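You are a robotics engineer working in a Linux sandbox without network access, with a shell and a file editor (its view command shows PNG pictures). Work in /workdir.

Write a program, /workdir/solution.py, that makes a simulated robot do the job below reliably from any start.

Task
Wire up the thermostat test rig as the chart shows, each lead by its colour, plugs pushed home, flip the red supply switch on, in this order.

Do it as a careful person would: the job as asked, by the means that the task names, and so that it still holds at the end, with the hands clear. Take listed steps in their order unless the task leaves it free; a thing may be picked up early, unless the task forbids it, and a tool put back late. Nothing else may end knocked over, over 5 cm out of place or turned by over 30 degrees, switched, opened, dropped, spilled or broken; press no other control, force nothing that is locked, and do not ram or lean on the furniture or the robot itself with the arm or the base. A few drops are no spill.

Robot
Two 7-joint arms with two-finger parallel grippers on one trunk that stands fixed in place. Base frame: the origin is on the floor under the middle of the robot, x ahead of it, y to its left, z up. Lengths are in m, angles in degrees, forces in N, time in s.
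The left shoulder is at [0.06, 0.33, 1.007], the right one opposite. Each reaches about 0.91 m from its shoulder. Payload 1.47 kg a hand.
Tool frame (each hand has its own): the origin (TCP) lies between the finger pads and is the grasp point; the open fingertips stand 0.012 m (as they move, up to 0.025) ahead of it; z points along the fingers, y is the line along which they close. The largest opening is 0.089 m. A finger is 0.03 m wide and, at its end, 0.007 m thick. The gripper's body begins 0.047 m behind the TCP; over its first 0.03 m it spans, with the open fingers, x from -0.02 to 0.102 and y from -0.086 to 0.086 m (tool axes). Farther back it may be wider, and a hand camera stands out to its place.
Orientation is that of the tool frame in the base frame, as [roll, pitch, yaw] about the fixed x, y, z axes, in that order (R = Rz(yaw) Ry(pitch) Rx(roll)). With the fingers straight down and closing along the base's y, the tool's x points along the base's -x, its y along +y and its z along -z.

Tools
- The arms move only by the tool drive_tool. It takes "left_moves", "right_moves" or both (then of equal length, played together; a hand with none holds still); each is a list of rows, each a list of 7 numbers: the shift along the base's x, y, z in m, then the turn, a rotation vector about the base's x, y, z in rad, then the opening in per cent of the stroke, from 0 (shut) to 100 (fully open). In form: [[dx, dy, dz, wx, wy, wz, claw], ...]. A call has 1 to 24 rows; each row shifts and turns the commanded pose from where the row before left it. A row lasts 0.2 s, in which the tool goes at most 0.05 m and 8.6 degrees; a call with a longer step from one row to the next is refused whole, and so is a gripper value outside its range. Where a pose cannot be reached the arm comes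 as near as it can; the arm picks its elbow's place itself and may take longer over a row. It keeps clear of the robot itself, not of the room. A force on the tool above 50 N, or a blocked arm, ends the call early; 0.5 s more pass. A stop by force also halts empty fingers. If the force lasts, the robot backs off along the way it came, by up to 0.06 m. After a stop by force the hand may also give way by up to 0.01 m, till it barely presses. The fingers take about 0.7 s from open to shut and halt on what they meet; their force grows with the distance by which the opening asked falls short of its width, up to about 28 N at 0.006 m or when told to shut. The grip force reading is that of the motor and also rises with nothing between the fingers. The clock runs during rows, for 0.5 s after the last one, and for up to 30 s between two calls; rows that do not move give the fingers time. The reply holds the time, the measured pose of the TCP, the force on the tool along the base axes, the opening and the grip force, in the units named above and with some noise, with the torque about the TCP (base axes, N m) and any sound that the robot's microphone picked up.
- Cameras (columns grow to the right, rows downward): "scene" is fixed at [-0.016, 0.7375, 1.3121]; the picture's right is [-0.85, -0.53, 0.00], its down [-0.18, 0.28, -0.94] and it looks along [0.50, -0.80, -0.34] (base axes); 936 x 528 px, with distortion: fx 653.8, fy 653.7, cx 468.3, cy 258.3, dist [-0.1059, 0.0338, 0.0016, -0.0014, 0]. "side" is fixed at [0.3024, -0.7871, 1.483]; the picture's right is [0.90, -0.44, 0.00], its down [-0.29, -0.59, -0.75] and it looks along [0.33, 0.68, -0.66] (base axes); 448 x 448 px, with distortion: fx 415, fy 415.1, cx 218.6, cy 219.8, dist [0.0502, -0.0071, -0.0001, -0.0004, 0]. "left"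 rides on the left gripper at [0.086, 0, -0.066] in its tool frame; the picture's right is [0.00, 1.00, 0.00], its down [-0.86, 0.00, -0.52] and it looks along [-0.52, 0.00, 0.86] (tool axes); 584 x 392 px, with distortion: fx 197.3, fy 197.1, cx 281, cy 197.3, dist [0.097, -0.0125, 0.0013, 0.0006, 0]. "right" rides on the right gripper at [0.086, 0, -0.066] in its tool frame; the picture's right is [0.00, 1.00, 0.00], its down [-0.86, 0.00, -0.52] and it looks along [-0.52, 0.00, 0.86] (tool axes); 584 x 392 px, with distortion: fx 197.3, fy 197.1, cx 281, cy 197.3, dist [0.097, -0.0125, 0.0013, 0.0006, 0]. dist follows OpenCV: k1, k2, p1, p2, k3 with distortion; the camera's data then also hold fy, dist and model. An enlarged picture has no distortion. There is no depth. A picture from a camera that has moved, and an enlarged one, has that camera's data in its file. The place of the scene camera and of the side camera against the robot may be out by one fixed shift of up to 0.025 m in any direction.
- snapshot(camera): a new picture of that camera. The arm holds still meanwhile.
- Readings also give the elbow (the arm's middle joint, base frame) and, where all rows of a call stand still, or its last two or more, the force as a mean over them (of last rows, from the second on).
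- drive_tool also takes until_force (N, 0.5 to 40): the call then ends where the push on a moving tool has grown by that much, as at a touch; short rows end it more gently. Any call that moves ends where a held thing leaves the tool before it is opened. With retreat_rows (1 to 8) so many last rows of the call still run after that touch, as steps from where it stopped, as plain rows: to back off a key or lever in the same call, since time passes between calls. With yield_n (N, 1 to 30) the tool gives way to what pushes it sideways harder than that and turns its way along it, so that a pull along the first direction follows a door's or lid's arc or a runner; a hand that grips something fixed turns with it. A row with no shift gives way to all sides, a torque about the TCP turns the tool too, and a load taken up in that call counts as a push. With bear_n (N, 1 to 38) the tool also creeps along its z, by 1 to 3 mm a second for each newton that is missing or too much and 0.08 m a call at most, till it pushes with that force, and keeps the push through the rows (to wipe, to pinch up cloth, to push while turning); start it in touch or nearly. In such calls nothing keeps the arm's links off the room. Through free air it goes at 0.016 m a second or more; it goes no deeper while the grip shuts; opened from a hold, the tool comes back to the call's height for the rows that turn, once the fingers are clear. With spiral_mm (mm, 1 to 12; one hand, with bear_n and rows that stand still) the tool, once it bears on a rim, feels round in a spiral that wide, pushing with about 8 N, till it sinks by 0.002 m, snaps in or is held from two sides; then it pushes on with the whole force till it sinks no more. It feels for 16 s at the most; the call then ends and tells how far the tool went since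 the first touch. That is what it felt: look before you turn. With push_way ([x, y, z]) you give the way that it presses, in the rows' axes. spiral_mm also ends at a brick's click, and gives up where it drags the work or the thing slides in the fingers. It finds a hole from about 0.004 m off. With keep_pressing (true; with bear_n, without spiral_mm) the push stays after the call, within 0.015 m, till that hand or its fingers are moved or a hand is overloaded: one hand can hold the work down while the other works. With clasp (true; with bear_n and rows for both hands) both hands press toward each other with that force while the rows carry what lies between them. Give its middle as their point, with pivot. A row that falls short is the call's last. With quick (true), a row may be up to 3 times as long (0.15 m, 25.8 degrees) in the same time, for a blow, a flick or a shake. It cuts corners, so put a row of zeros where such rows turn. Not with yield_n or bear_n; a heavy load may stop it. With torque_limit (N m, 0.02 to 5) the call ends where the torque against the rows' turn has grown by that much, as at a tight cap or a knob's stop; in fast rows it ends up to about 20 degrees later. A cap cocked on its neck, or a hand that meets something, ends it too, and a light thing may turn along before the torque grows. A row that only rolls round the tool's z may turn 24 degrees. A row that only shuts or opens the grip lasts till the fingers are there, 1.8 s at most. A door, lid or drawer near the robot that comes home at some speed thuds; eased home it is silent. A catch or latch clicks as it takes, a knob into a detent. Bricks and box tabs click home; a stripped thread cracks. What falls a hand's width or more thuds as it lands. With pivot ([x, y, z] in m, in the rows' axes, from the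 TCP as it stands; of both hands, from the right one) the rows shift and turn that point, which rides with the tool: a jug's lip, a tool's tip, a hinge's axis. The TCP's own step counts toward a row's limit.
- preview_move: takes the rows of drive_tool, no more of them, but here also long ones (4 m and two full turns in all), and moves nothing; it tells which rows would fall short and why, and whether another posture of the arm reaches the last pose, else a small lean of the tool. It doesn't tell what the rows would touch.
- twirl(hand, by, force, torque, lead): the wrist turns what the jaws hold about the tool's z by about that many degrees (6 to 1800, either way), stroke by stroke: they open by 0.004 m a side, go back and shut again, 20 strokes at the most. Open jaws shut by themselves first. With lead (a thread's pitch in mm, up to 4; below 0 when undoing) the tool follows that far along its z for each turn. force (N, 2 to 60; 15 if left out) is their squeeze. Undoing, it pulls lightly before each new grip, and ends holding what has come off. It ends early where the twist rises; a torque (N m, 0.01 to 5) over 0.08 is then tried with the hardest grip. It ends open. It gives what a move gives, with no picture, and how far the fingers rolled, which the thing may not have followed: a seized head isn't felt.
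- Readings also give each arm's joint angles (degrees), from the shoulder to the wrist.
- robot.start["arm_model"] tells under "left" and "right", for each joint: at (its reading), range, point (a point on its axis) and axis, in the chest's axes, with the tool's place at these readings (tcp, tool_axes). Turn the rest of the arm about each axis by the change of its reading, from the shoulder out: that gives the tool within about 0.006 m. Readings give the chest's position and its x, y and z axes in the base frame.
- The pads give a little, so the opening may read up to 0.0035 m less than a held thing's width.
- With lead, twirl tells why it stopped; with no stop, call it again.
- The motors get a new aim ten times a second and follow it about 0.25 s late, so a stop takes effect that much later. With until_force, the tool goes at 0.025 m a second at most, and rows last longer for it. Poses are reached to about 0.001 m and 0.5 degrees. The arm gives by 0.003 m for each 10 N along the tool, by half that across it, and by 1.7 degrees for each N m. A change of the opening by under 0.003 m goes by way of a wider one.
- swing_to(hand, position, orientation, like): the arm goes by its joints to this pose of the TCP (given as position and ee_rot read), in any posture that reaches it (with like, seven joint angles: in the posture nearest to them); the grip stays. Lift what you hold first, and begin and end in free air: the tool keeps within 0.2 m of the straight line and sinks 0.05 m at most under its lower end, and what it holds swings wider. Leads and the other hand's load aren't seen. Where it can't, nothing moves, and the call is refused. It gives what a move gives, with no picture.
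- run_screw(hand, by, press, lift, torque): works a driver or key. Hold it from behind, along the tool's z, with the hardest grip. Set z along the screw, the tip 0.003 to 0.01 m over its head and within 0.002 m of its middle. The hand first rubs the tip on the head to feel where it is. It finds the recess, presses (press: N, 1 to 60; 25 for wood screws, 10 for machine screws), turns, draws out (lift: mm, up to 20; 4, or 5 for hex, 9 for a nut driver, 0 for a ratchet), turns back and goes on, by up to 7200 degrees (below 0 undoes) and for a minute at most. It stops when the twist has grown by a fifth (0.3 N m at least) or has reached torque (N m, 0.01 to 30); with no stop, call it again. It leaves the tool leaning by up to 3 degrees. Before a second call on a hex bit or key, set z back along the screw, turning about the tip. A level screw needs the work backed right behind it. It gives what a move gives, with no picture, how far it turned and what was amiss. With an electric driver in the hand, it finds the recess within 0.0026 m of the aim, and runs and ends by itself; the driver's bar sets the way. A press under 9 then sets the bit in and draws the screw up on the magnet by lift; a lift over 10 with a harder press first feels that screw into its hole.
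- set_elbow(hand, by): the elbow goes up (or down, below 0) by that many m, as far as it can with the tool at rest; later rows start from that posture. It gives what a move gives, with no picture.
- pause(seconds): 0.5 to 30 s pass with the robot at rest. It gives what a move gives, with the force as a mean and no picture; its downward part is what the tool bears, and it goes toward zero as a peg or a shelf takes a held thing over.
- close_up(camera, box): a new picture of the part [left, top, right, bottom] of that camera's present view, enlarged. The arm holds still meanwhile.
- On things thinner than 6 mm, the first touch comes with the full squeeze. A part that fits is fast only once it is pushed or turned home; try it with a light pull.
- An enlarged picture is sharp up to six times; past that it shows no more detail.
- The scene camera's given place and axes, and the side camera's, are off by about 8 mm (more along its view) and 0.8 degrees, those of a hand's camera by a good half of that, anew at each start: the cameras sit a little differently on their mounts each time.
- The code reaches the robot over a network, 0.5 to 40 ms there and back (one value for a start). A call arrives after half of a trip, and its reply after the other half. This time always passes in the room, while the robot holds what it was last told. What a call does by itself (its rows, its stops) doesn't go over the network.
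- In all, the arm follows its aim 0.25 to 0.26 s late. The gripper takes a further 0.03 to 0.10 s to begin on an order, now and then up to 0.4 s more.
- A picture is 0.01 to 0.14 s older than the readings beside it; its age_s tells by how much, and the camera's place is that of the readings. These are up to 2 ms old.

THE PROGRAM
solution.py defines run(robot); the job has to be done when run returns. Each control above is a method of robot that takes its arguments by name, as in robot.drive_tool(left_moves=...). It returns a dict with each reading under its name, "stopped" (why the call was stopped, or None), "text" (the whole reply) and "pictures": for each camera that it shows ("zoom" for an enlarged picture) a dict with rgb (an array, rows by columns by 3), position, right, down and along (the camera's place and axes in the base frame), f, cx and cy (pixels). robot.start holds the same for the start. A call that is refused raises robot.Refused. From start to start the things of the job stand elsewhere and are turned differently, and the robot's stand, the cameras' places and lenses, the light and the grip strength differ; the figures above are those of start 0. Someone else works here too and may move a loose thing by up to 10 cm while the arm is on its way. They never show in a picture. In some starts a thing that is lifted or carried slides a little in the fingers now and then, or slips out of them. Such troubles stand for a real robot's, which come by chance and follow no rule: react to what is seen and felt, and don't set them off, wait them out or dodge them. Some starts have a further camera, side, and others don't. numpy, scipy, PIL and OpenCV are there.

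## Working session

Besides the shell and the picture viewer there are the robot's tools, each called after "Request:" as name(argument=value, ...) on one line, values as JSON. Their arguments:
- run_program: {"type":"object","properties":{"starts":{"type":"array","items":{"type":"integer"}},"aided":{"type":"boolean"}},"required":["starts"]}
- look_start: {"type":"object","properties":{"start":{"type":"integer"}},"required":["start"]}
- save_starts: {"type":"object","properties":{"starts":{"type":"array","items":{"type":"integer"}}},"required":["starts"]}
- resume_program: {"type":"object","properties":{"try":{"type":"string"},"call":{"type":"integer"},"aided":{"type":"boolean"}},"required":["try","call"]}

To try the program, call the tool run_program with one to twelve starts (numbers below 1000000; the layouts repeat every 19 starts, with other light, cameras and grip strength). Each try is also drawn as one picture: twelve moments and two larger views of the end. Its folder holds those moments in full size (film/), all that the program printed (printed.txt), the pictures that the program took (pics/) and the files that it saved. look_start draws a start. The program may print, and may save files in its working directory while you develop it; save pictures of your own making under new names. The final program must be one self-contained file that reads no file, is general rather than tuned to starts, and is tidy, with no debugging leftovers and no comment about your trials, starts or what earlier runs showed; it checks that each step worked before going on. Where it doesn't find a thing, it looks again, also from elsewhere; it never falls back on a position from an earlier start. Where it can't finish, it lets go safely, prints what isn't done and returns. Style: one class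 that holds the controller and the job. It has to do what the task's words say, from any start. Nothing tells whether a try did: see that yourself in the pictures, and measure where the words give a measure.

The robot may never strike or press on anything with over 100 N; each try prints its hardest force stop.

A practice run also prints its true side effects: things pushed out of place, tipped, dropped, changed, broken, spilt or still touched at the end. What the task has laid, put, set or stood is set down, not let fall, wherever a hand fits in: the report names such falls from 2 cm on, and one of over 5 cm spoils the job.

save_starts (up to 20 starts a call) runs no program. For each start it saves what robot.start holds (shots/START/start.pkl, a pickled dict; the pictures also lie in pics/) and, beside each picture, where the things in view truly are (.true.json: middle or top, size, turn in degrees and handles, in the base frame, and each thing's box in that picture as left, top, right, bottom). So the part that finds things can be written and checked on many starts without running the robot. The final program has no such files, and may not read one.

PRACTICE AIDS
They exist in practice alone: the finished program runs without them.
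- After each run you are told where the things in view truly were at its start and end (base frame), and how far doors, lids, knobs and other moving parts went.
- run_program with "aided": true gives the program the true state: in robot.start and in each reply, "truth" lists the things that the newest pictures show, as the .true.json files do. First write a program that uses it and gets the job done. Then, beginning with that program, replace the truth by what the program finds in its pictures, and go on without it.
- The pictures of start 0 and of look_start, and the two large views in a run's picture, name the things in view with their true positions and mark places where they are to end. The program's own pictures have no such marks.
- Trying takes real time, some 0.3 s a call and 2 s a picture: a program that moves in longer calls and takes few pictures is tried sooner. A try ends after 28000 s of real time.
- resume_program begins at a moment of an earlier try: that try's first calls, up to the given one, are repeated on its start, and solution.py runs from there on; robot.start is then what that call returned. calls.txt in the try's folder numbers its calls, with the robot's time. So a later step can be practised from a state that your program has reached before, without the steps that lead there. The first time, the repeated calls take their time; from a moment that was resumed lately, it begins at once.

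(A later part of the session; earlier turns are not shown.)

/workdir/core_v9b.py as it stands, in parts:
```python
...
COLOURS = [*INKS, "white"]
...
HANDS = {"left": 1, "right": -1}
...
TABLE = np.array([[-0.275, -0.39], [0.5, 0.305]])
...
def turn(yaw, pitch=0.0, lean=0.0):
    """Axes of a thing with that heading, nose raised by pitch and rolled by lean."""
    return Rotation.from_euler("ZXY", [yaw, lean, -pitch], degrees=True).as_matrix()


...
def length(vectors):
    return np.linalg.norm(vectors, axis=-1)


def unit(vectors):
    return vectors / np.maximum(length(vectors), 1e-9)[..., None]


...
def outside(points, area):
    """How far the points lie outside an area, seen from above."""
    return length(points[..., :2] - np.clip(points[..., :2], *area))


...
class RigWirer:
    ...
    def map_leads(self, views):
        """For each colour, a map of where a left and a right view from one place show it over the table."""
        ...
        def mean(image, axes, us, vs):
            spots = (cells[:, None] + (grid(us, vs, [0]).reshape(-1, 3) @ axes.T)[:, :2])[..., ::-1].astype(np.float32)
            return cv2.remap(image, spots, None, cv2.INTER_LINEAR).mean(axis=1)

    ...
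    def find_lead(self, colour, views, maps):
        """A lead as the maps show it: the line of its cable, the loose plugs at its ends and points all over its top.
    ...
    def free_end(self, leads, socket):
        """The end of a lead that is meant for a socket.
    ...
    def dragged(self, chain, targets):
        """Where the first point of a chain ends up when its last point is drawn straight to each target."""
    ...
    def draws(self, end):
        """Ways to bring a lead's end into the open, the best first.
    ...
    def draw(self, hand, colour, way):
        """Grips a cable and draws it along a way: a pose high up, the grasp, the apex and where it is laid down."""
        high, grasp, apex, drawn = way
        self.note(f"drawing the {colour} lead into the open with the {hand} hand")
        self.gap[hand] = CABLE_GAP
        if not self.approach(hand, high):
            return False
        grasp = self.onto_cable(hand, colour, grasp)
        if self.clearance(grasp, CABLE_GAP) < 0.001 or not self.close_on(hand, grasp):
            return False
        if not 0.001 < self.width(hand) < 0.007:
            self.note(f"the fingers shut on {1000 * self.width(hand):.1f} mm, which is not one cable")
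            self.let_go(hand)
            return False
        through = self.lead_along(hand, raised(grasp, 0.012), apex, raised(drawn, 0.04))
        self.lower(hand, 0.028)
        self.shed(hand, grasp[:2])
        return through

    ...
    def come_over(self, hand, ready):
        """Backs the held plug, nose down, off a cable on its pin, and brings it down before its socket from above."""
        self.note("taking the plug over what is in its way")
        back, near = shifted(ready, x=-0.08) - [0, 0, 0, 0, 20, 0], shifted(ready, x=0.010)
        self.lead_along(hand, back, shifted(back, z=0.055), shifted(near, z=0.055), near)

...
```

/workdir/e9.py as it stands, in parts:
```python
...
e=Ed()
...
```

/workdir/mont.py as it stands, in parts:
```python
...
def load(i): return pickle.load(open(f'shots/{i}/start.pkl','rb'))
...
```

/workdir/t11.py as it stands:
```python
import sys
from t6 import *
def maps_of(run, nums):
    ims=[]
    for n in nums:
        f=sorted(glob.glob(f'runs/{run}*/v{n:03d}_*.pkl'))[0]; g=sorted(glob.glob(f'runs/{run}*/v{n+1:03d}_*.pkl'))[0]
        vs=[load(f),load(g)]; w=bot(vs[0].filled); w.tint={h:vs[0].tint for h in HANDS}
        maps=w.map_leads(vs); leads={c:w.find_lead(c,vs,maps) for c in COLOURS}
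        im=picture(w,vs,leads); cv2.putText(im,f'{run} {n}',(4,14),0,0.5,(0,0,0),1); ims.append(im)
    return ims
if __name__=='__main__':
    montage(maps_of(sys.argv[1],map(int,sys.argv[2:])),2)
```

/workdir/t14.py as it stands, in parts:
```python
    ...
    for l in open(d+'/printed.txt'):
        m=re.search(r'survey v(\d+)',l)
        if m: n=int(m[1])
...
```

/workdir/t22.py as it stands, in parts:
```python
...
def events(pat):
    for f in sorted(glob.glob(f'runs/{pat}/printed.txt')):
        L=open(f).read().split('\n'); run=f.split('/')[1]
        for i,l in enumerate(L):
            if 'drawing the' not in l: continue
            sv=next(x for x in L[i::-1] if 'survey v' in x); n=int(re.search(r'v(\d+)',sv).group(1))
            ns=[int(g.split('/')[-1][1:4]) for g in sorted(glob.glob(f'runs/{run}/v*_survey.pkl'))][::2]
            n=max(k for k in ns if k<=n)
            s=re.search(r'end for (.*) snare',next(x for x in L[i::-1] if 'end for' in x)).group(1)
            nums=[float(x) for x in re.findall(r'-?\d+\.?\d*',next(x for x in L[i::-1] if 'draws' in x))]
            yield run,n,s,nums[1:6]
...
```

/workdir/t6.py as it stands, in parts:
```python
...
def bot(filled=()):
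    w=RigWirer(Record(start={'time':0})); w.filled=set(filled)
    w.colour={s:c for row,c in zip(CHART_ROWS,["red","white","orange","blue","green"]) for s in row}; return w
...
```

View /workdir/view/b.png

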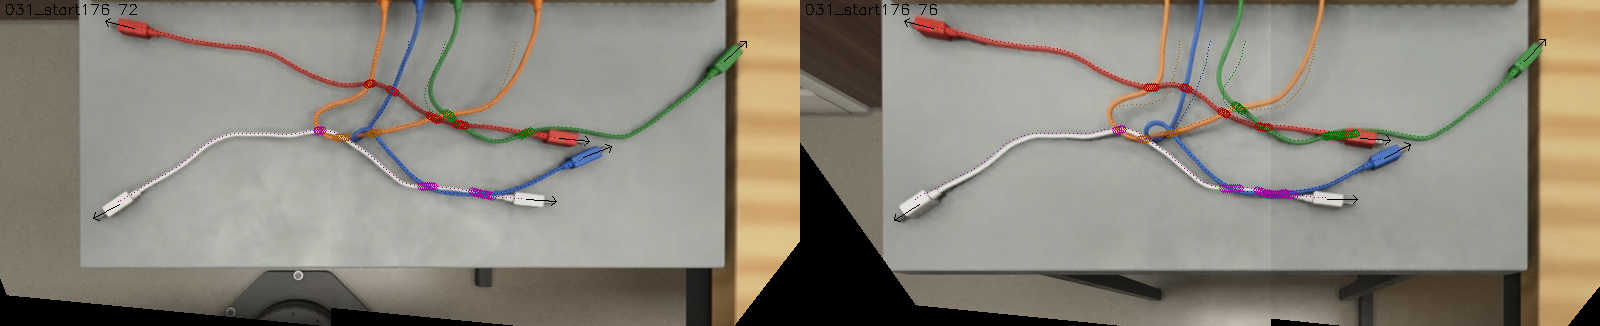

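View /workdir/view/a.png

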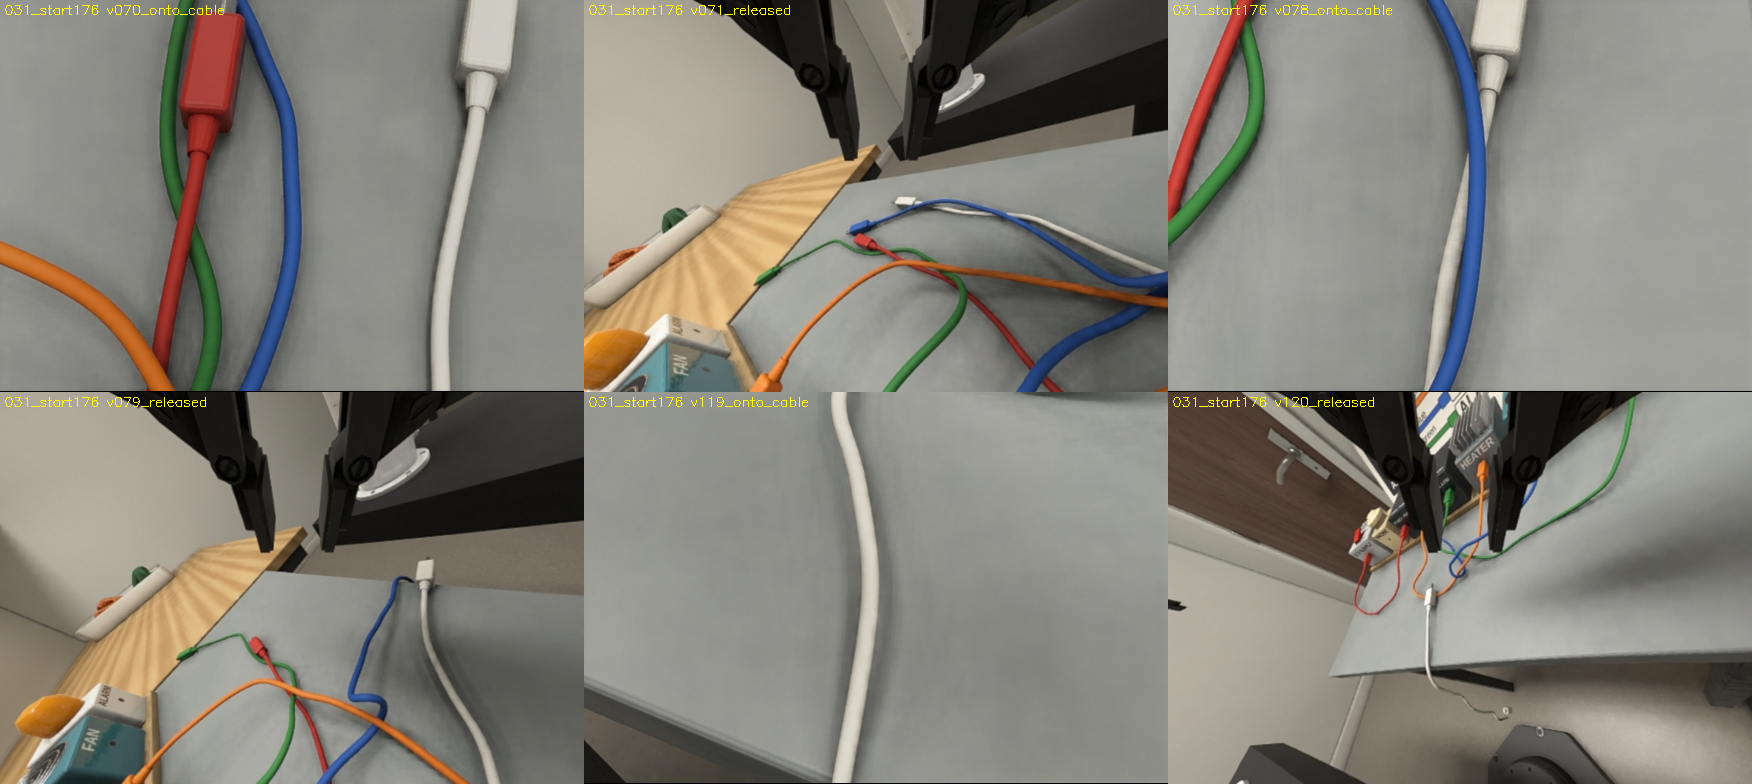

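```bash
cd /workdir; cat t25.py; cat devtail.py; cat ed.py
```

```text
from t11 import *
from multiprocessing import Pool
def do(a):
    r,n=a.split(':'); return maps_of(r,[int(n)])[0]
if __name__=='__main__':
    with Pool(4) as P: montage(P.map(do,sys.argv[1:]),2)


import pickle as _pk, sys as _sys, traceback as _tb, time as _tm
def _mm(v): return np.round(np.asarray(v) * 1e3, 1)
class Dev(RigWirer):
    n = 0
    calls = 0
    def look(self, hand, at=None, span=None):
        v = super().look(hand, at, span); Dev.n += 1
        tag = f"v{Dev.n:03d}_{_sys._getframe(1).f_code.co_name.strip('<>').replace('listcomp', 'survey')}"
        d = dict(vars(v)); d['rgb'] = np.clip(np.round(v.rgb * self.tint[hand]), 0, 255).astype(np.uint8)
        d.update(tint=self.tint[hand], pose=self.pose(hand), filled=set(self.filled), at=at)
        _pk.dump(d, open(tag + '.pkl', 'wb')); v.tag = tag
        return v
    def search_plug(self, guess, views, *a, **k):
        p = super().search_plug(guess, views, *a, **k)
        who = _sys._getframe(1).f_code.co_name
        print(f"     {views[-1].tag} {p.colour} at {_mm(p.centre)} shift {_mm(guess.axes.T @ (p.centre - guess.centre))} turn "
              f"{Rotation.from_matrix(guess.axes.T @ p.axes).as_rotvec(degrees=True).round(1)} rise {p.rise:.1f} sup {p.support:.2f} {p.end_support:.2f}")
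        for v in views:
            _pk.dump(dict(guess={x: getattr(guess, x) for x in ('colour', 'centre', 'axes')}, fit={x: getattr(p, x) for x in ('colour', 'centre', 'axes')},
                          views=[v.tag for v in views]), open(v.tag + '.fit', 'wb'))
        return p
    def call(self, control, **a):
        r = super().call(control, **a)
        if control not in ("snapshot", "close_up", "pause"):
            extra = [l for l in r['text'].split('\n') if l and not l.startswith(('time', 'left_', 'right_', 'chest', 'left joints', 'right joints'))]
            text = ' | '.join(extra).replace('; the commanded pose is now the measured one', '').replace('the force on the tool changed by as much as was asked', 'FORCE')
            if extra and not (control == 'swing_to' and len(text) < 0): print('      >>', r.get('time'), _sys._getframe(2).f_code.co_name, text[:260])
        return r
    def calibrate(self):
        super().calibrate(); print('    rig', self.rig.round(4), [(h, _mm(m[:3]), np.degrees(m[3:]).round(2)) for h, m in self.mount.items()], 'pics', Dev.n)
        _pk.dump((self.rig, self.mount, self.tint), open('cal.pk', 'wb'))
    def onto_cable(self, hand, colour, grasp):
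        g = super().onto_cable(hand, colour, grasp); print('    cable shift', _mm((g - grasp)[:2])); return g
    def survey(self, hand, attempt):
        leads = super().survey(hand, attempt)
        print(f"  survey v{Dev.n - 1:03d} t={self.state['time']} try {attempt}: " + '; '.join(f"{c[0]} L{0 if l.line is None else 2 * len(l.line)} " + ' '.join(f"({p.centre[0]*1e3:.0f},{p.centre[1]*1e3:.0f},{p.heading:.0f})" for p in l.plugs if p) for c, l in leads.items()))
        return leads
    def free_end(self, leads, socket):
        return super().free_end(leads, socket)
    def work_on(self, e):
        print('    end for', e.socket, 'snare', round(e.snare, 3), e.uppermost, 'plug', e.plug and (_mm(e.plug.centre[:2]), round(e.plug.score, 2), round(e.plug.support, 2))); super().work_on(e)
    def grips(self, plug):
        g = super().grips(plug)
        if _sys._getframe(1).f_code.co_name == 'work_on': print('    grips', len(g), 'least hindrance', min([round(x.hindrance, 2) for x in g], default=None))
        return g
    def plan(self, plug, grips, centre, onward):
        p = super().plan(plug, grips, centre, onward)
        print('    plan to', _mm(centre), p and (p[0], {k: round(float(v), 3) for k, v in vars(p[1]).items() if k != 'pose'}, 'yaw', round(p[1].pose[3]))); return p
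    def draws(self, end):
        d = super().draws(end); print('    draws', len(d), [(_mm(x.spot), round(x.heading), _mm(x.goal), round(x.turn), round(x.cost, 1)) for x in d[:2]]); return d
    def close_on(self, hand, grasp):
        r = super().close_on(hand, grasp); print('    closed', r, 'width', self.width(hand), 'off', _mm((self.pose(hand) - grasp)[:3]), (self.pose(hand) - grasp)[3:].round(1), 'F', self.state[hand + '_ft_force'], 'grip', self.state[hand + '_grip_force']); return r
    def find_rings(self, view, sockets, within):
        r = super().find_rings(view, sockets, within)
        if len(sockets) == 1: print('    mouth', [_mm(v - [0, SOCKET_Y[k], 0]) for k, v in r.items()])
        return r
    def push(self, hand, distance, force):
        a = self.pose(hand); r = super().push(hand, distance, force)
        print('    push', r, 'went', _mm((self.pose(hand) - a)[:3]), 'F', self.state[hand + '_ft_force'], 'w', self.width(hand), 'j', np.round(self.state[hand + '_joint angles'])); return r
    def lower(self, hand, gap=0.019):
        print('    lower from', _mm(self.pose(hand)[:3]), 'w', self.width(hand), 'F', self.state[hand + '_ft_force']); super().lower(hand, gap)
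    def shed(self, hand, origin):
        super().shed(hand, origin); print('    shed', self.pose(hand)[3:].round()); self.released(hand)
    def released(self, hand):
        pose = self.pose(hand)
        if pose[2] < 0.04: self.move(hand, raised(pose, 0.04 - pose[2]))
        self.look(hand)


def run(robot):
    np.set_printoptions(suppress=True, linewidth=200, legacy='1.25')
    d = Dev(robot)
    try:
        if 'RESUME' in globals():
            pics = {h: d.call('snapshot', camera=h)['pictures'][h] for h in HANDS}
            d.call('pause', seconds=0.5); robot.start.update(d.state); robot.start['pictures'] = pics
            d.rig, d.mount = np.array(RESUME['rig']), {h: np.array(RESUME[h]) for h in HANDS}
            d.colour = {s: c for row, c in zip(CHART_ROWS, ["red", "white", "orange", "blue", "green"]) for s in row}
            d.filled, d.home = set(RESUME['filled']), set(RESUME['filled'])
            d.seat = {s: ('left' if SOCKET_Y[s] + d.rig[1] > 0 else 'right', -0.015) for s in d.home}
            d.find_rig = d.calibrate = d.read_chart = lambda: None
            exec(RESUME.get('code', ''), {**globals(), 'd': d})
        d.run()
    except Exception:
        print(_tb.format_exc())
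    print(' ' * 2500)
    print('RESULT home', len(d.home), 'switch', d.switched_on, 'tries', list(d.tries[s] for s in ORDER), 'pics', Dev.n)
import re
class Ed:
    def __init__(s,f='core.py'): s.f=f; s.s=open(f).read()
    def rep(s,a,b,n=1):
        assert s.s.count(a)>=1,a
        assert n==0 or s.s.count(a)==n,(a,s.s.count(a))
        s.s=s.s.replace(a,b)
    def method(s,name,new):
        m=re.search(r'    def '+name+r'\(.*?(?=\n    def |\n    # -----|\n\ndef run)',s.s,re.S); assert m,name
        s.s=s.s[:m.start()]+new.strip('\n')+'\n'+s.s[m.end():]
    def save(s): compile(s.s,s.f,'exec'); open(s.f,'w').write(s.s)
```

```bash
cd /workdir; cat t11.py; nproc; ls runs | grep -E '^0(2[2-9]|3)' | wc -l
```

```text
import sys
from t6 import *
def maps_of(run, nums):
    ims=[]
    for n in nums:
        f=sorted(glob.glob(f'runs/{run}*/v{n:03d}_*.pkl'))[0]; g=sorted(glob.glob(f'runs/{run}*/v{n+1:03d}_*.pkl'))[0]
        vs=[load(f),load(g)]; w=bot(vs[0].filled); w.tint={h:vs[0].tint for h in HANDS}
        maps=w.map_leads(vs); leads={c:w.find_lead(c,vs,maps) for c in COLOURS}
        im=picture(w,vs,leads); cv2.putText(im,f'{run} {n}',(4,14),0,0.5,(0,0,0),1); ims.append(im)
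    return ims
if __name__=='__main__':
    montage(maps_of(sys.argv[1],map(int,sys.argv[2:])),2)
2
64
```

```bash
cd /workdir; cat > t27.py <<'EOF'
# collects the draws of earlier runs with the surveys before and after
import re, pickle, os
from t6 import *
from multiprocessing import Pool
def leads_of(run, n):
    files = sorted(glob.glob(f'runs/{run}/v*_survey.pkl'))[::2]
    f = [x for x in files if int(os.path.basename(x)[1:4]) <= n][-1]; k = int(os.path.basename(f)[1:4])
    vs = [load(f), load(glob.glob(f'runs/{run}/v{k+1:03d}_*.pkl')[0])]
    w = bot(vs[0].filled); w.tint = {h: vs[0].tint for h in HANDS}
    maps = w.map_leads(vs); return k, set(vs[0].filled), {c: w.find_lead(c, vs, maps) for c in COLOURS}
def events(run):
    out = []; sv = None; cur = None; pend = None
    for l in open(f'runs/{run}/printed.txt'):
        if m := re.match(r'  survey v(\d+)', l):
            sv = int(m[1])
            if pend: pend['after'] = sv; out.append(pend); pend = None
        elif m := re.match(r'    end for (.*?) snare', l): cur = m[1]
        elif l.startswith('    draws'):
            ds = eval(l[l.index('['):], {'array': np.array})
        elif 'into the open with' in l: dr = dict(run=run, before=sv, socket=cur, draws=ds); pend = None; state = 'draw'
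        elif l.startswith('    lower from') and locals().get('state') == 'draw':
            dr['at'] = np.array(l[l.index('[') + 1:l.index(']')].split(), float); pend = dr; state = None
        elif 'taking the' in l or 'which is not one' in l: state = None
    return out
def do(e):
    try:
        e['b'] = leads_of(e['run'], e['before']); e['a'] = leads_of(e['run'], e['after']); return e
    except Exception as x: print(e['run'], x)
if __name__ == '__main__':
    ev = [e for r in sorted(os.listdir('runs')) if re.match(sys.argv[1], r) for e in events(r)]
    print(len(ev))
    with Pool(2) as P: ev = [e for e in P.map(do, ev) if e]
    pickle.dump(ev, open(sys.argv[2], 'wb'))
EOF
time timeout 570 python3 t27.py '0(2[4-8]|3[01])' /tmp/draws.pk
```

```text
165
real	9m30.075s
user	0m1.520s
sys	0m0.518s
```

```bash
cd /workdir; export OMP_NUM_THREADS=1 OPENBLAS_NUM_THREADS=1; cat t6.py | head -40; time python3 - <<'EOF'
from t27 import *
import time
t=time.time(); leads_of('031_start176',76); print(time.time()-t)
EOF
ps aux | grep python | head
```

```text
import cv2, numpy as np, core, time, sys, glob, pickle
from core import *
from show import load, montage
COL={'red':(0,0,160),'orange':(0,90,160),'green':(0,110,0),'blue':(160,40,0),'white':(160,0,160)}
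def bot(filled=()):
    w=RigWirer(Record(start={'time':0})); w.filled=set(filled)
    w.colour={s:c for row,c in zip(CHART_ROWS,["red","white","orange","blue","green"]) for s in row}; return w
def px(p): return (int(round((MAP_Y[-1]-p[1])*1000)), int(round((MAP_X[-1]-p[0])*1000)))
def picture(w, vs, leads, maps=None):
    G=grid(MAP_X,MAP_Y,[LYING_Z]); rg=[sample(v,v.raw.astype(np.float32),G) for v in vs]
    rgb=np.nan_to_num(np.where((MAP_Y>vs[0].eye[1])[None,:,None],rg[0],rg[1]))
    im=np.ascontiguousarray(np.clip(rgb,0,255).astype(np.uint8)[::-1,::-1,::-1])
    for c,l in leads.items():
        if l.line is not None:
            for i,p in enumerate(l.line[::2]): cv2.circle(im,px(p),0,COL[c],-1)
            for o in leads.values():
                if o is not l and o.line is not None:
                    for p in l.track[w.passes_under(l,o)]: cv2.circle(im,px(p),4,COL[c],1)
        for p in filter(None,l.plugs):
            cv2.arrowedLine(im,px(p.centre),px(p.centre+0.03*p.axes[:,0]),(0,0,0),1,tipLength=0.2)
    return im
if __name__=='__main__':
    ims=[]
    for r,a,b,f in (('008_start10','v016_run','v017_run',()),('008_start10','v026_run','v027_run',['thermostat ALARM']),('008_start13','v026_run','v027_run',['thermostat ALARM'])):
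        w=bot(f); vs=[load(f'runs/{r}/{n}.pkl') for n in (a,b)]
        w.tint={h:vs[0].tint for h in HANDS}; vs[0]=w.balance(vs[0]); vs[1].rgb=vs[1].raw/w.tint[vs[0].hand]; print(w.tint[vs[0].hand])
        t=time.time(); maps=w.map_leads(vs); leads={c:w.find_lead(c,vs,maps) for c in COLOURS}; print('time',time.time()-t, [w.shows_plug(vs,s) for s in SOCKET_Y])
        for c,l in leads.items(): print(c,len(l.line)*2,[(np.round(p.centre[:2]*1e3),round(p.heading),round(p.score,2),round(p.support,2)) for p in l.plugs])
        im=picture(w,vs,leads)
        for s in ('thermostat POWER','thermostat PROBE'):
            e=w.free_end(leads,s); t=time.time(); d=w.draws(e); g=w.grips(e.plug); print(s,e.snare,len(d),d[:1],time.time()-t, g[0].hindrance)
            cv2.arrowedLine(im,px(d[0][0]),px(d[0][2]),(255,0,255),1,tipLength=0.05)
        ims+= [im, np.clip(np.dstack([maps['blue']+maps['white'],maps['green']+maps['white']+0.5*maps['orange'],maps['red']+maps['orange']+maps['white']])*255,0,255).astype(np.uint8)[::-1,::-1]]
    montage(ims,2)
    for r in ('008_start10','008_start13'): print(bot().chart_colours(load(f'runs/{r}/v015_run.pkl')), [bot().lamp_lit(load(f'runs/{r}/{n}_run.pkl')) for n in ('v028','v029')])
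4.758209705352783
agent     7538  0.0  0.0   4320  2696 ?        S    06:45   0:00 grep python
real	0m6.830s
user	0m5.517s
sys	0m0.646s
```

```bash
cd /workdir; export OMP_NUM_THREADS=1 OPENBLAS_NUM_THREADS=1; time python3 t27.py '0(2[4-8]|3[01])' /tmp/draws.pk; ls -la /tmp/draws.pk
```

```text
165
Still running in the background as job /tmp/bash_jobs.1000/f5eb3d96810b (pid 7552).
```

```bash
cd /workdir; cat > t28.py <<'EOF'
import pickle
from t6 import *
ev = pickle.load(open('/tmp/draws.pk','rb'))
rows=[]
for e in ev:
    k, filled, leads = e['b']; w = bot(filled); end = w.free_end(leads, e['socket'])
    if end.line is None: continue
    d = [d for d in e['draws'] if length(d[2]-e['at'][:2])<6]
    if not d: continue
    spot, heading, goal, tr, cost = d[0]; spot=spot/1e3; goal=goal/1e3
    i = int(np.argmin(length(end.line[:,:2]-spot)))
    k2, f2, l2 = e['a']; w2=bot(f2); lead2=l2[w.colour[e['socket']]]
    line=end.line[:,:2]
    pred = w.dragged(line[i%10:i+1:10], goal[None])[0]
    if end.plug is None: continue
    plugs=[p for p in lead2.plugs if p]
    rigid = goal + turn(tr)[:2,:2] @ (line[0]-spot)
    straight = goal - turn(heading+tr)[:2,0]*0.002*i
    act = min((p.centre[:2] for p in plugs), key=lambda c: length(c-pred), default=None)
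    if act is not None and len(plugs)==1 and not end.tied and length(act-pred)>0.2: act=None
    rows.append(dict(run=e['run'],n=k,i=i,turn=tr,pred=pred,rigid=rigid,straight=straight,act=act,goal=goal,spot=spot,tied=end.tied,heading=heading,line=line))
pickle.dump(rows,open('/tmp/rows.pk','wb'))
for r in sorted(rows,key=lambda r:r['i']):
    f=lambda p:'%5d %5d'%tuple(p*1e3)
    print(r['run'][:12].ljust(12),'%3d'%r['n'],'L%3d'%(2*r['i']),'T' if r['tied'] else '-','turn %4d'%r['turn'],'pull %3d'%(1e3*length(r['goal']-r['spot'])),'goal',f(r['goal']),'| drag',f(r['pred']),'| straight',f(r['straight']),'| act','LOST' if r['act'] is None else f(r['act'])+'  err %3d %3d %3d'%tuple(1e3*length(r['act']-r[m]) for m in('pred','rigid','straight')))
EOF
python3 t28.py | cut -c1-150 | awk 'NR%2==0 || /LOST/' ; python3 t28.py | wc -l
```

```text
031_start157  50 L 50 T turn  -16 pull  53 goal  -220  -210 | drag  -180  -216 | straight  -207  -259 | act  -209  -259  err  51   0   1
030_start106  32 L 70 T turn   -9 pull  96 goal  -147  -290 | drag   -88  -276 | straight  -107  -347 | act  -117  -349  err  78   2  10
027_start147  40 L 80 T turn  -37 pull 163 goal  -201  -210 | drag  -132  -249 | straight  -189  -289 | act  -166  -335  err  92  55  51
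025_start147 110 L 90 T turn  -44 pull 153 goal  -111   245 | drag  -161   183 | straight  -198   266 | act  -256   269  err 127  68  57
030_start185  28 L 90 T turn  -30 pull 157 goal  -201  -210 | drag  -128  -244 | straight  -186  -299 | act  -180  -295  err  73  15   7
025_start147  67 L110 T turn  -52 pull  78 goal  -220   265 | drag  -239   166 | straight  -313   206 | act  -228   148  err  20  71 102
030_start94   76 L110 - turn    8 pull  72 goal  -201    27 | drag  -194   127 | straight  -192   136 | act  -163   130  err  31  14  29
031_start176  76 L110 T turn  -47 pull 108 goal  -220     7 | drag  -198   -91 | straight  -297   -70 | act LOST
027_start95   60 L120 T turn  -41 pull 137 goal   -75  -171 | drag  -166  -239 | straight  -140  -271 | act  -133  -291  err  61  28  20
028_start44   52 L120 T turn  -36 pull 109 goal  -220   -72 | drag  -205  -190 | straight  -288  -170 | act  -247  -193  err  41  17  47
027_start116  88 L130 T turn  -22 pull 283 goal  -220   165 | drag  -192    48 | straight  -313    75 | act  -232    37  err  41  65  89
030_start166 100 L130 T turn  -16 pull 104 goal  -220    86 | drag  -105    50 | straight  -197   -41 | act  -126     0  err  54  33  82
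028_start39   83 L140 T turn  -22 pull 145 goal  -220    66 | drag  -188   -69 | straight  -287   -55 | act  -207   -70  err  19  26  81
030_start166  61 L150 T turn  -28 pull 101 goal  -220   -32 | drag  -215  -173 | straight  -326  -138 | act  -231  -184  err  18  59 105
031_start152  52 L150 T turn  -18 pull  88 goal  -220  -151 | drag  -119  -249 | straight  -235  -300 | act  -120  -246  err   4  52 127
025_start100  50 L170 T turn  -53 pull 160 goal  -183   -91 | drag   -52  -179 | straight  -195  -261 | act   -89  -279  err 106 254 107
025_start147  79 L170 T turn  -10 pull 214 goal  -147    66 | drag  -224   189 | straight  -317    78 | act  -200    -2  err 193  59 142
027_start100 109 L170 T turn  -50 pull 129 goal  -201   205 | drag  -166    51 | straight  -341   107 | act  -188    46  err  22  49 164
031_start154  94 L170 T turn  -40 pull 274 goal  -220   205 | drag  -184    48 | straight  -352    98 | act  -230    50  err  45  68 130
025_start104  50 L180 T turn  -33 pull 227 goal  -220   225 | drag  -137    65 | straight  -318    74 | act  -149    58  err  13 153 169
027_start85   62 L180 T turn  -28 pull 214 goal  -220   245 | drag  -171    72 | straight  -340   111 | act  -181    80  err  12 118 162
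030_start53   58 L180 T turn  -36 pull 220 goal  -220   245 | drag  -159    76 | straight  -338   109 | act  -210    80  err  50 105 131
031_start154  46 L180 T turn  -12 pull 148 goal  -201   -12 | drag  -118  -163 | straight  -277  -175 | act  -176   -34  err 140 168 174
027_start97   62 L190 T turn  -25 pull 225 goal  -220   245 | drag  -165    72 | straight  -344   101 | act  -144    94  err  30 169 200
028_start45   71 L190 T turn  -49 pull 212 goal  -201   245 | drag  -145    73 | straight  -329   104 | act  -194    76  err  48 133 137
030_start133  69 L190 T turn  -46 pull 211 goal  -201   245 | drag  -147    72 | straight  -326   101 | act  -194     4  err  82 171 164
031_start154  42 L190 T turn  -48 pull 103 goal   -93   -91 | drag  -155  -231 | straight  -210  -241 | act  -127  -283  err  59  52  92
028_start42   66 L200 T turn  -59 pull 209 goal  -183   265 | drag  -145    69 | straight  -332   131 | act  -187    78  err  42 172 154
028_start51   62 L200 T turn  -61 pull 216 goal  -183   265 | drag  -138    70 | straight  -330   128 | act  -184    87  err  48 169 151
025_start116  66 L210 T turn  -54 pull 220 goal  -183   265 | drag  -138    69 | straight  -337   121 | act  -161    58  err  25 222 187
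025_start92   44 L210 T turn  -49 pull 225 goal  -183   265 | drag  -133    70 | straight  -334   119 | act  -209     7  err  98 202 168
025_start97   50 L210 T turn  -58 pull 220 goal  -183   265 | drag  -139    69 | straight  -337   121 | act  -160    70  err  20 229 184
027_start116  62 L210 T turn  -54 pull 199 goal  -183   265 | drag  -157    65 | straight  -342   127 | act  -140    38  err  31 238 220
027_start92   62 L210 T turn  -61 pull 205 goal  -183   265 | drag  -145    67 | straight  -339   124 | act  -212    79  err  68 149 134
028_start119  80 L210 T turn  -57 pull 221 goal  -165   265 | drag  -126    67 | straight  -324   127 | act  -177    67  err  51 210 158
028_start44   75 L210 T turn  -62 pull 207 goal  -183   265 | drag  -145    67 | straight  -342   127 | act  -208    78  err  63 165 142
030_start106  70 L210 T turn  -60 pull 209 goal  -183   265 | drag  -142    68 | straight  -339   124 | act  -178    71  err  36 187 169
030_start138  89 L210 T turn  -70 pull 214 goal  -165   265 | drag  -121    68 | straight  -321   124 | act  -174    21  err  71 216 179
030_start69   74 L210 T turn  -62 pull 206 goal  -183   265 | drag  -142    68 | straight  -339   124 | act  -192    71  err  50 179 156
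031_start111  62 L210 T turn  -62 pull 204 goal  -183   265 | drag  -144    67 | straight  -339   124 | act  -208    78  err  64 157 139
031_start154  74 L210 T turn  -46 pull 239 goal  -183   265 | drag  -124    72 | straight  -332   116 | act  -205    66  err  80 183 136
031_start176  40 L210 T turn  -40 pull  76 goal  -111  -151 | drag   -15  -264 | straight   -19  -340 | act   -29  -346  err  83 205  11
031_start195  82 L210 T turn  -62 pull 237 goal  -165   265 | drag  -106    73 | straight  -319   121 | act  -165    75  err  58 223 160
031_start88   70 L210 T turn  -62 pull 206 goal  -183   265 | drag  -144    67 | straight  -339   124 | act  -189    81  err  47 178 156
028_start119  36 L220 T turn  -42 pull  64 goal  -111  -151 | drag   -29  -286 | straight   -18  -350 | act   -49  -364  err  79 203  33
030_start135  78 L220 T turn  -60 pull 227 goal  -147   205 | drag  -139   -14 | straight  -341   102 | act  -156    12  err  31 234 206
025_start128  87 L230 T turn  -27 pull 150 goal  -111  -111 | drag  -156    78 | straight  -339  -139 | act  -141    89  err  18 178 302
027_start128  79 L230 T turn  -41 pull  87 goal  -165   205 | drag  -114    -9 | straight  -294    14 | act  -103   -33  err  26 161 196
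031_start176  68 L230 T turn  -54 pull 155 goal  -147     7 | drag  -144  -212 | straight  -340  -118 | act  -162  -203  err  19 113 197
031_start74   83 L230 T turn  -82 pull 242 goal   -75   245 | drag  -146    35 | straight  -304   253 | act  -186    63  err  48 178 223
027_start81  108 L240 T turn  -67 pull 194 goal  -111   205 | drag  -170   -27 | straight  -344   147 | act  -194   -29  err  23 248 231
027_start116  66 L250 T turn  -24 pull  40 goal  -147   265 | drag  -165    74 | straight  -396   247 | act  -138    42  err  41  56 329
031_start157  94 L250 T turn  -58 pull 185 goal  -111   205 | drag  -170   -28 | straight  -352   140 | act  -201   -47  err  35 242 241
030_start106  42 L256 T turn  -72 pull 132 goal   -75    86 | drag  -173  -109 | straight  -323   148 | act  -193  -106  err  20 138 285
031_start176  58 L270 T turn  -23 pull  54 goal  -129    46 | drag  -185  -172 | straight  -399    32 | act  -186  -178  err   6  22 299
031_start204  77 L280 T turn    7 pull  45 goal  -111   146 | drag   -85  -129 | straight  -188  -123 | act   -87  -147  err  17  24 103
031_start176 117 L370 - turn  -16 pull 262 goal  -220  -270 | drag  -148    78 | straight   147  -225 | act  -178   -17  err 100  63 386
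025_start85   60 L390 - turn   89 pull 174 goal  -220  -290 | drag  -200    88 | straight  -608  -324 | act  -240    33  err  68 441 513
115
```

```bash
cd /workdir; cat > t29.py <<'EOF'
import pickle
from t6 import *
rows=[r for r in pickle.load(open('/tmp/rows.pk','rb')) if r['act'] is not None and r['i']<160]
def model(r,K,g=1.0):
    i=r['i']; line=r['line']; k=max(i-int(K/0.002),0)
    tgt=r['goal']+turn(r['turn']*g)[:2,:2]@(line[k]-line[i])
    if k<10: return tgt+turn(r['turn']*g)[:2,:2]@(line[0]-line[k])
    chain=line[k%10:k+1:10]; links=length(np.diff(chain,axis=0)); c=chain.copy()
    for s in np.linspace(0,1,17)[1:]:
        c[-1]=line[i]+s*(r['goal']-line[i])+turn(r['turn']*g*s)[:2,:2]@(line[k]-line[i])
        for j in reversed(range(len(links))): c[j]=c[j+1]+links[j]*unit(c[j]-c[j+1])
    return c[0]
for K in (0,0.03,0.05,0.07,0.09,0.11,0.13):
    out=[]
    for lo,hi in ((0,65),(65,95),(95,160)):
        e=np.array([model(r,K)-r['act'] for r in rows if lo<=r['i']<hi])*1e3
        out.append('n%d med %3.0f p90 %3.0f dx %3.0f±%2.0f'%(len(e),np.median(length(e)),np.percentile(length(e),90),e[:,0].mean(),e[:,0].std()))
    print(K,' | '.join(out))
print(sorted((round(r['act'][0]*1e3),round(model(r,0.07)[0]*1e3)) for r in rows)[:20])
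EOF
python3 t29.py; python3 t28.py | grep -c LOST
```

```text
0 n18 med  61 p90  84 dx  28±30 | n25 med  31 p90  92 dx  24±23 | n67 med  49 p90  82 dx  29±33
0.03 n18 med  40 p90  66 dx  18±25 | n25 med  28 p90  78 dx  11±21 | n67 med  38 p90  81 dx  21±30
0.05 n18 med  27 p90  51 dx   8±22 | n25 med  33 p90  78 dx   1±21 | n67 med  36 p90  87 dx   9±28
0.07 n18 med  22 p90  44 dx  -1±22 | n25 med  28 p90  90 dx -10±25 | n67 med  44 p90  93 dx  -6±28
0.09 n18 med  21 p90  56 dx  -6±24 | n25 med  29 p90  92 dx -22±28 | n67 med  62 p90 109 dx -21±32
0.11 n18 med  23 p90  60 dx -10±28 | n25 med  37 p90  94 dx -35±33 | n67 med  85 p90 125 dx -37±37
0.13 n18 med  23 p90  60 dx -10±28 | n25 med  48 p90 110 dx -50±38 | n67 med  98 p90 144 dx -53±43
[(-256, -186), (-254, -205), (-252, -192), (-247, -227), (-244, -231), (-240, -242), (-240, -230), (-239, -224), (-236, -215), (-233, -240), (-231, -238), (-231, -228), (-230, -229), (-230, -221), (-229, -257), (-225, -218), (-213, -198), (-213, -193), (-210, -225), (-209, -210)]
1
```

```bash
cd /workdir; python3 - <<'EOF'
import pickle
from t6 import *
ev = pickle.load(open('/tmp/draws.pk','rb')); seen=set(); n=0
for e in ev:
    for k,filled,leads in (e['b'],e['a']):
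        if (e['run'],k) in seen: continue
        seen.add((e['run'],k))
        for c,l in leads.items():
            if l.line is None: print(e['run'],k,c,'no line'); continue
            n+=1
            o=outside(l.line,TABLE+[[0.008],[-0.008]])
            if o.max()>0: print(e['run'],k,c,len(l.sockets),[p is not None for p in l.plugs],'out mm',2*(o>0).sum(),'at',(l.line[o.argmax(),:2]*1e3).round(),'shown %.2f'%l.shown[o==0].mean())
print(n,len(seen))
EOF
```

```text
025_start100 68 red 1 [False, True] out mm 30 at [-117.  301.] shown 1.00
025_start104 64 white 0 [True, True] out mm 216 at [-299. -147.] shown 1.00
025_start104 74 white 1 [False, True] out mm 86 at [-274.  133.] shown 1.00
025_start116 62 green 1 [False, True] out mm 22 at [-268. -138.] shown 0.98
025_start116 66 green 1 [False, True] out mm 22 at [-269. -139.] shown 0.98
025_start116 70 green 1 [False, True] out mm 26 at [-270. -142.] shown 0.99
025_start128 51 white 0 [True, True] out mm 34 at [-270.  -36.] shown 1.00
025_start128 55 white 0 [True, True] out mm 38 at [-270.  -39.] shown 1.00
025_start147 43 white 0 [True, True] out mm 46 at [-271.  -36.] shown 1.00
025_start147 47 white 0 [True, True] out mm 44 at [-272.  -36.] shown 1.00
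025_start147 83 orange 1 [False, True] out mm 4 at [-268.   48.] shown 0.94
025_start147 83 white 0 [True, True] out mm 102 at [-277.  -28.] shown 1.00
025_start147 110 orange 1 [False, True] out mm 24 at [-283.   94.] shown 0.85
025_start147 110 blue 1 [False, True] out mm 12 at [-271.   68.] shown 0.93
025_start147 114 blue 1 [False, True] out mm 6 at [-268.   73.] shown 0.97
025_start81 56 red 1 [False, True] out mm 96 at [-106.  317.] shown 1.00
025_start85 64 white 0 [True, True] out mm 240 at [-305. -149.] shown 1.00
025_start97 50 green 1 [False, True] out mm 2 at [-267. -140.] shown 0.99
025_start97 54 green 1 [False, True] out mm 10 at [-267. -142.] shown 0.99
025_start97 62 green 1 [False, True] out mm 8 at [-267. -142.] shown 0.96
025_start97 78 green 1 [False, True] out mm 124 at [-298.  -89.] shown 0.95
025_start97 78 white 1 [False, True] out mm 132 at [-287. -111.] shown 0.99
025_start97 82 green 1 [False, False] out mm 146 at [-285.  -22.] shown 1.00
025_start97 82 white 1 [False, False] out mm 128 at [-326.  -94.] shown 1.00
025_start97 86 green 1 [False, False] out mm 120 at [-325. -119.] shown 1.00
025_start97 86 white 1 [False, False] out mm 140 at [-403.  188.] shown 0.99
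025_start97 90 green 1 [False, False] out mm 126 at [-380.    6.] shown 1.00
025_start97 90 white 1 [False, False] out mm 116 at [-295.  185.] shown 1.00
025_start97 97 green 1 [False, False] out mm 126 at [-387.  -11.] shown 1.00
025_start97 97 white 1 [False, True] out mm 154 at [-156.  308.] shown 0.99
025_start97 113 green 1 [False, False] out mm 140 at [-353.   60.] shown 1.00
025_start97 117 green 1 [False, False] out mm 116 at [-335.  -93.] shown 1.00
025_start97 121 green 1 [False, False] out mm 126 at [-292. -156.] shown 1.00
025_start97 129 green 1 [False, False] out mm 116 at [-301. -150.] shown 1.00
025_start97 133 green 1 [False, False] out mm 130 at [-287. -155.] shown 1.00
025_start97 137 green 1 [False, False] out mm 108 at [-359. -129.] shown 1.00
025_start97 141 green 1 [False, False] out mm 114 at [-291. -157.] shown 1.00
025_start97 149 green 1 [False, False] out mm 116 at [-308.  -86.] shown 1.00
025_start97 153 green 1 [False, False] out mm 130 at [-288. -155.] shown 1.00
025_start97 157 green 1 [False, False] out mm 102 at [-323. -125.] shown 1.00
025_start97 161 green 1 [False, False] out mm 112 at [-291. -169.] shown 1.00
025_start97 169 green 1 [False, False] out mm 112 at [-301. -151.] shown 1.00
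025_start97 173 green 1 [False, False] out mm 126 at [-287. -155.] shown 0.99
025_start97 177 green 1 [False, False] out mm 106 at [-345. -120.] shown 1.00
025_start97 181 green 1 [False, False] out mm 112 at [-293. -156.] shown 1.00
027_start116 74 red 1 [False, True] out mm 34 at [-169.  301.] shown 1.00
027_start116 92 white 1 [False, True] out mm 58 at [-280.  140.] shown 1.00
027_start128 40 white 0 [True, True] out mm 24 at [-269.  -35.] shown 1.00
027_start128 44 white 0 [True, True] out mm 22 at [-268.  -37.] shown 1.00
027_start128 62 white 0 [True, True] out mm 20 at [-268.  -35.] shown 1.00
027_start128 66 white 0 [True, True] out mm 24 at [-269.  -35.] shown 1.00
027_start128 70 white 0 [True, True] out mm 20 at [-268.  -38.] shown 0.99
027_start128 73 white 0 [True, True] out mm 22 at [-268.  -35.] shown 1.00
027_start128 79 white 0 [True, True] out mm 20 at [-268.  -36.] shown 1.00
027_start128 83 white 0 [True, True] out mm 24 at [-269.  -36.] shown 1.00
027_start147 40 white 0 [True, True] out mm 42 at [-271.  -36.] shown 1.00
027_start147 44 white 0 [True, True] out mm 38 at [-270.  -39.] shown 1.00
027_start147 54 white 0 [True, True] out mm 38 at [-271.  -37.] shown 1.00
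027_start147 58 white 0 [True, True] out mm 34 at [-270.  -38.] shown 1.00
027_start147 70 white 0 [True, True] out mm 18 at [-268.  -35.] shown 1.00
027_start147 74 white 0 [True, True] out mm 22 at [-268.  -36.] shown 1.00
027_start147 78 white 0 [True, True] out mm 22 at [-268.  -36.] shown 1.00
027_start147 81 white 0 [True, True] out mm 24 at [-268.  -36.] shown 1.00
027_start147 88 white 0 [True, True] out mm 22 at [-268.  -34.] shown 1.00
027_start81 96 red 1 [False, True] out mm 42 at [-140.  302.] shown 1.00
027_start92 66 red 1 [False, True] out mm 36 at [-162.  300.] shown 1.00
028_start39 39 green 1 [False, True] out mm 114 at [-283. -183.] shown 0.98
028_start39 39 blue 1 [False, True] out mm 4 at [-165. -385.] shown 0.98
028_start39 43 green 1 [False, True] out mm 90 at [-276. -185.] shown 0.97
028_start39 71 red 1 [False, True] out mm 22 at [-123.  298.] shown 1.00
028_start39 87 white 1 [False, True] out mm 8 at [-267.   40.] shown 1.00
028_start42 70 red 1 [False, True] out mm 36 at [-159.  301.] shown 0.99
028_start44 44 white 0 [True, True] out mm 48 at [-269. -155.] shown 1.00
028_start44 48 white 0 [True, True] out mm 44 at [-269. -155.] shown 1.00
028_start44 52 white 0 [True, True] out mm 48 at [-269. -155.] shown 1.00
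028_start44 57 white 0 [True, True] out mm 56 at [-270. -158.] shown 1.00
028_start44 75 white 0 [True, True] out mm 46 at [-270. -158.] shown 1.00
028_start44 79 white 0 [True, True] out mm 52 at [-270. -154.] shown 0.98
028_start45 55 white 0 [True, True] out mm 194 at [-285.  -66.] shown 1.00
028_start45 59 white 0 [True, True] out mm 186 at [-285.  -66.] shown 0.99
028_start45 71 white 0 [True, True] out mm 188 at [-285.  -63.] shown 0.99
028_start45 75 white 0 [True, True] out mm 194 at [-285.  -62.] shown 1.00
028_start51 66 red 1 [False, True] out mm 38 at [-158.  301.] shown 0.99
030_start106 74 red 1 [False, True] out mm 70 at [-129.  311.] shown 1.00
030_start166 28 white 0 [True, True] out mm 28 at [-269.  -37.] shown 1.00
030_start166 32 white 0 [True, True] out mm 28 at [-269.  -38.] shown 1.00
030_start166 44 white 0 [True, True] out mm 32 at [-270.  -36.] shown 1.00
030_start166 48 white 0 [True, True] out mm 34 at [-270.  -37.] shown 1.00
030_start166 52 white 0 [True, True] out mm 32 at [-270.  -35.] shown 1.00
030_start166 57 white 0 [True, True] out mm 34 at [-270.  -36.] shown 1.00
030_start166 61 white 0 [True, True] out mm 34 at [-270.  -36.] shown 1.00
030_start166 65 white 0 [True, True] out mm 34 at [-270.  -36.] shown 1.00
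030_start166 88 white 0 [True, True] out mm 38 at [-270.  -36.] shown 1.00
030_start166 92 white 0 [True, True] out mm 38 at [-271.  -36.] shown 0.99
030_start166 96 white 0 [True, True] out mm 36 at [-270.  -37.] shown 1.00
030_start166 100 white 0 [True, True] out mm 34 at [-270.  -37.] shown 1.00
030_start166 107 white 0 [True, True] out mm 36 at [-271.  -35.] shown 1.00
030_start185 28 white 0 [True, True] out mm 42 at [-271.  -36.] shown 1.00
030_start185 32 white 0 [True, True] out mm 42 at [-271.  -37.] shown 1.00
030_start185 36 white 0 [True, True] out mm 44 at [-271.  -37.] shown 0.99
030_start185 40 white 0 [True, True] out mm 40 at [-271.  -36.] shown 0.99
030_start185 52 white 0 [True, True] out mm 42 at [-271.  -36.] shown 1.00
030_start185 56 white 0 [True, True] out mm 52 at [-273.  -38.] shown 0.99
030_start185 74 white 0 [True, True] out mm 40 at [-271.  -38.] shown 1.00
030_start185 78 white 0 [True, True] out mm 42 at [-271.  -38.] shown 1.00
030_start185 82 white 0 [True, True] out mm 46 at [-271.  -36.] shown 0.99
030_start185 86 white 0 [True, True] out mm 42 at [-271.  -35.] shown 1.00
030_start185 92 white 0 [True, True] out mm 44 at [-272.  -38.] shown 1.00
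030_start185 96 white 0 [True, True] out mm 42 at [-271.  -37.] shown 1.00
030_start185 100 white 0 [True, True] out mm 40 at [-271.  -37.] shown 0.99
030_start53 58 white 0 [True, True] out mm 176 at [-279.   -9.] shown 1.00
030_start53 62 white 0 [True, True] out mm 178 at [-279.   -5.] shown 0.97
030_start55 97 white 1 [False, True] out mm 64 at [-164.  301.] shown 1.00
030_start69 78 red 1 [False, True] out mm 74 at [-129.  309.] shown 0.99
030_start94 70 red 1 [False, True] out mm 30 at [-270.  177.] shown 1.00
031_start111 66 red 1 [False, True] out mm 22 at [-159.  298.] shown 1.00
031_start154 42 green 1 [False, True] out mm 48 at [-274. -144.] shown 0.98
031_start154 46 green 1 [False, True] out mm 26 at [-269. -142.] shown 0.98
031_start154 98 white 1 [False, True] out mm 56 at [-275.  161.] shown 1.00
031_start176 80 blue 1 [False, False] out mm 150 at [-404.   -6.] shown 0.98
031_start176 85 white 0 [True, False] out mm 12 at [-276.  -24.] shown 0.95
031_start176 107 white 0 [True, True] out mm 16 at [-270.  -25.] shown 0.92
031_start176 111 red 1 [False, True] out mm 68 at [-97. 306.] shown 1.00
031_start176 111 white 0 [True, False] out mm 34 at [-298.  -23.] shown 0.95
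031_start176 117 white 0 [True, False] out mm 34 at [-298.  -26.] shown 0.93
031_start176 121 white 0 [True, False] out mm 354 at [-335.  286.] shown 1.00
031_start176 125 white no line
031_start195 86 red 1 [False, True] out mm 38 at [-144.  301.] shown 1.00
031_start204 28 white 0 [True, True] out mm 34 at [-270.  -36.] shown 1.00
031_start204 32 white 0 [True, True] out mm 32 at [-270.  -36.] shown 1.00
031_start204 44 white 0 [True, True] out mm 30 at [-270.  -38.] shown 1.00
031_start204 48 green 1 [False, True] out mm 20 at [-269.  -82.] shown 1.00
031_start204 48 white 0 [True, True] out mm 32 at [-270.  -37.] shown 0.96
031_start204 66 white 0 [True, True] out mm 28 at [-270.  -38.] shown 1.00
031_start204 70 white 0 [True, True] out mm 30 at [-269.  -36.] shown 1.00
031_start204 77 white 0 [True, True] out mm 32 at [-270.  -37.] shown 1.00
031_start204 83 white 0 [True, True] out mm 32 at [-269.  -36.] shown 1.00
031_start204 87 white 0 [True, True] out mm 32 at [-269.  -35.] shown 1.00
031_start204 91 red 1 [False, True] out mm 54 at [-161.  303.] shown 1.00
031_start204 91 white 0 [True, True] out mm 34 at [-270.  -38.] shown 1.00
1504 301
```

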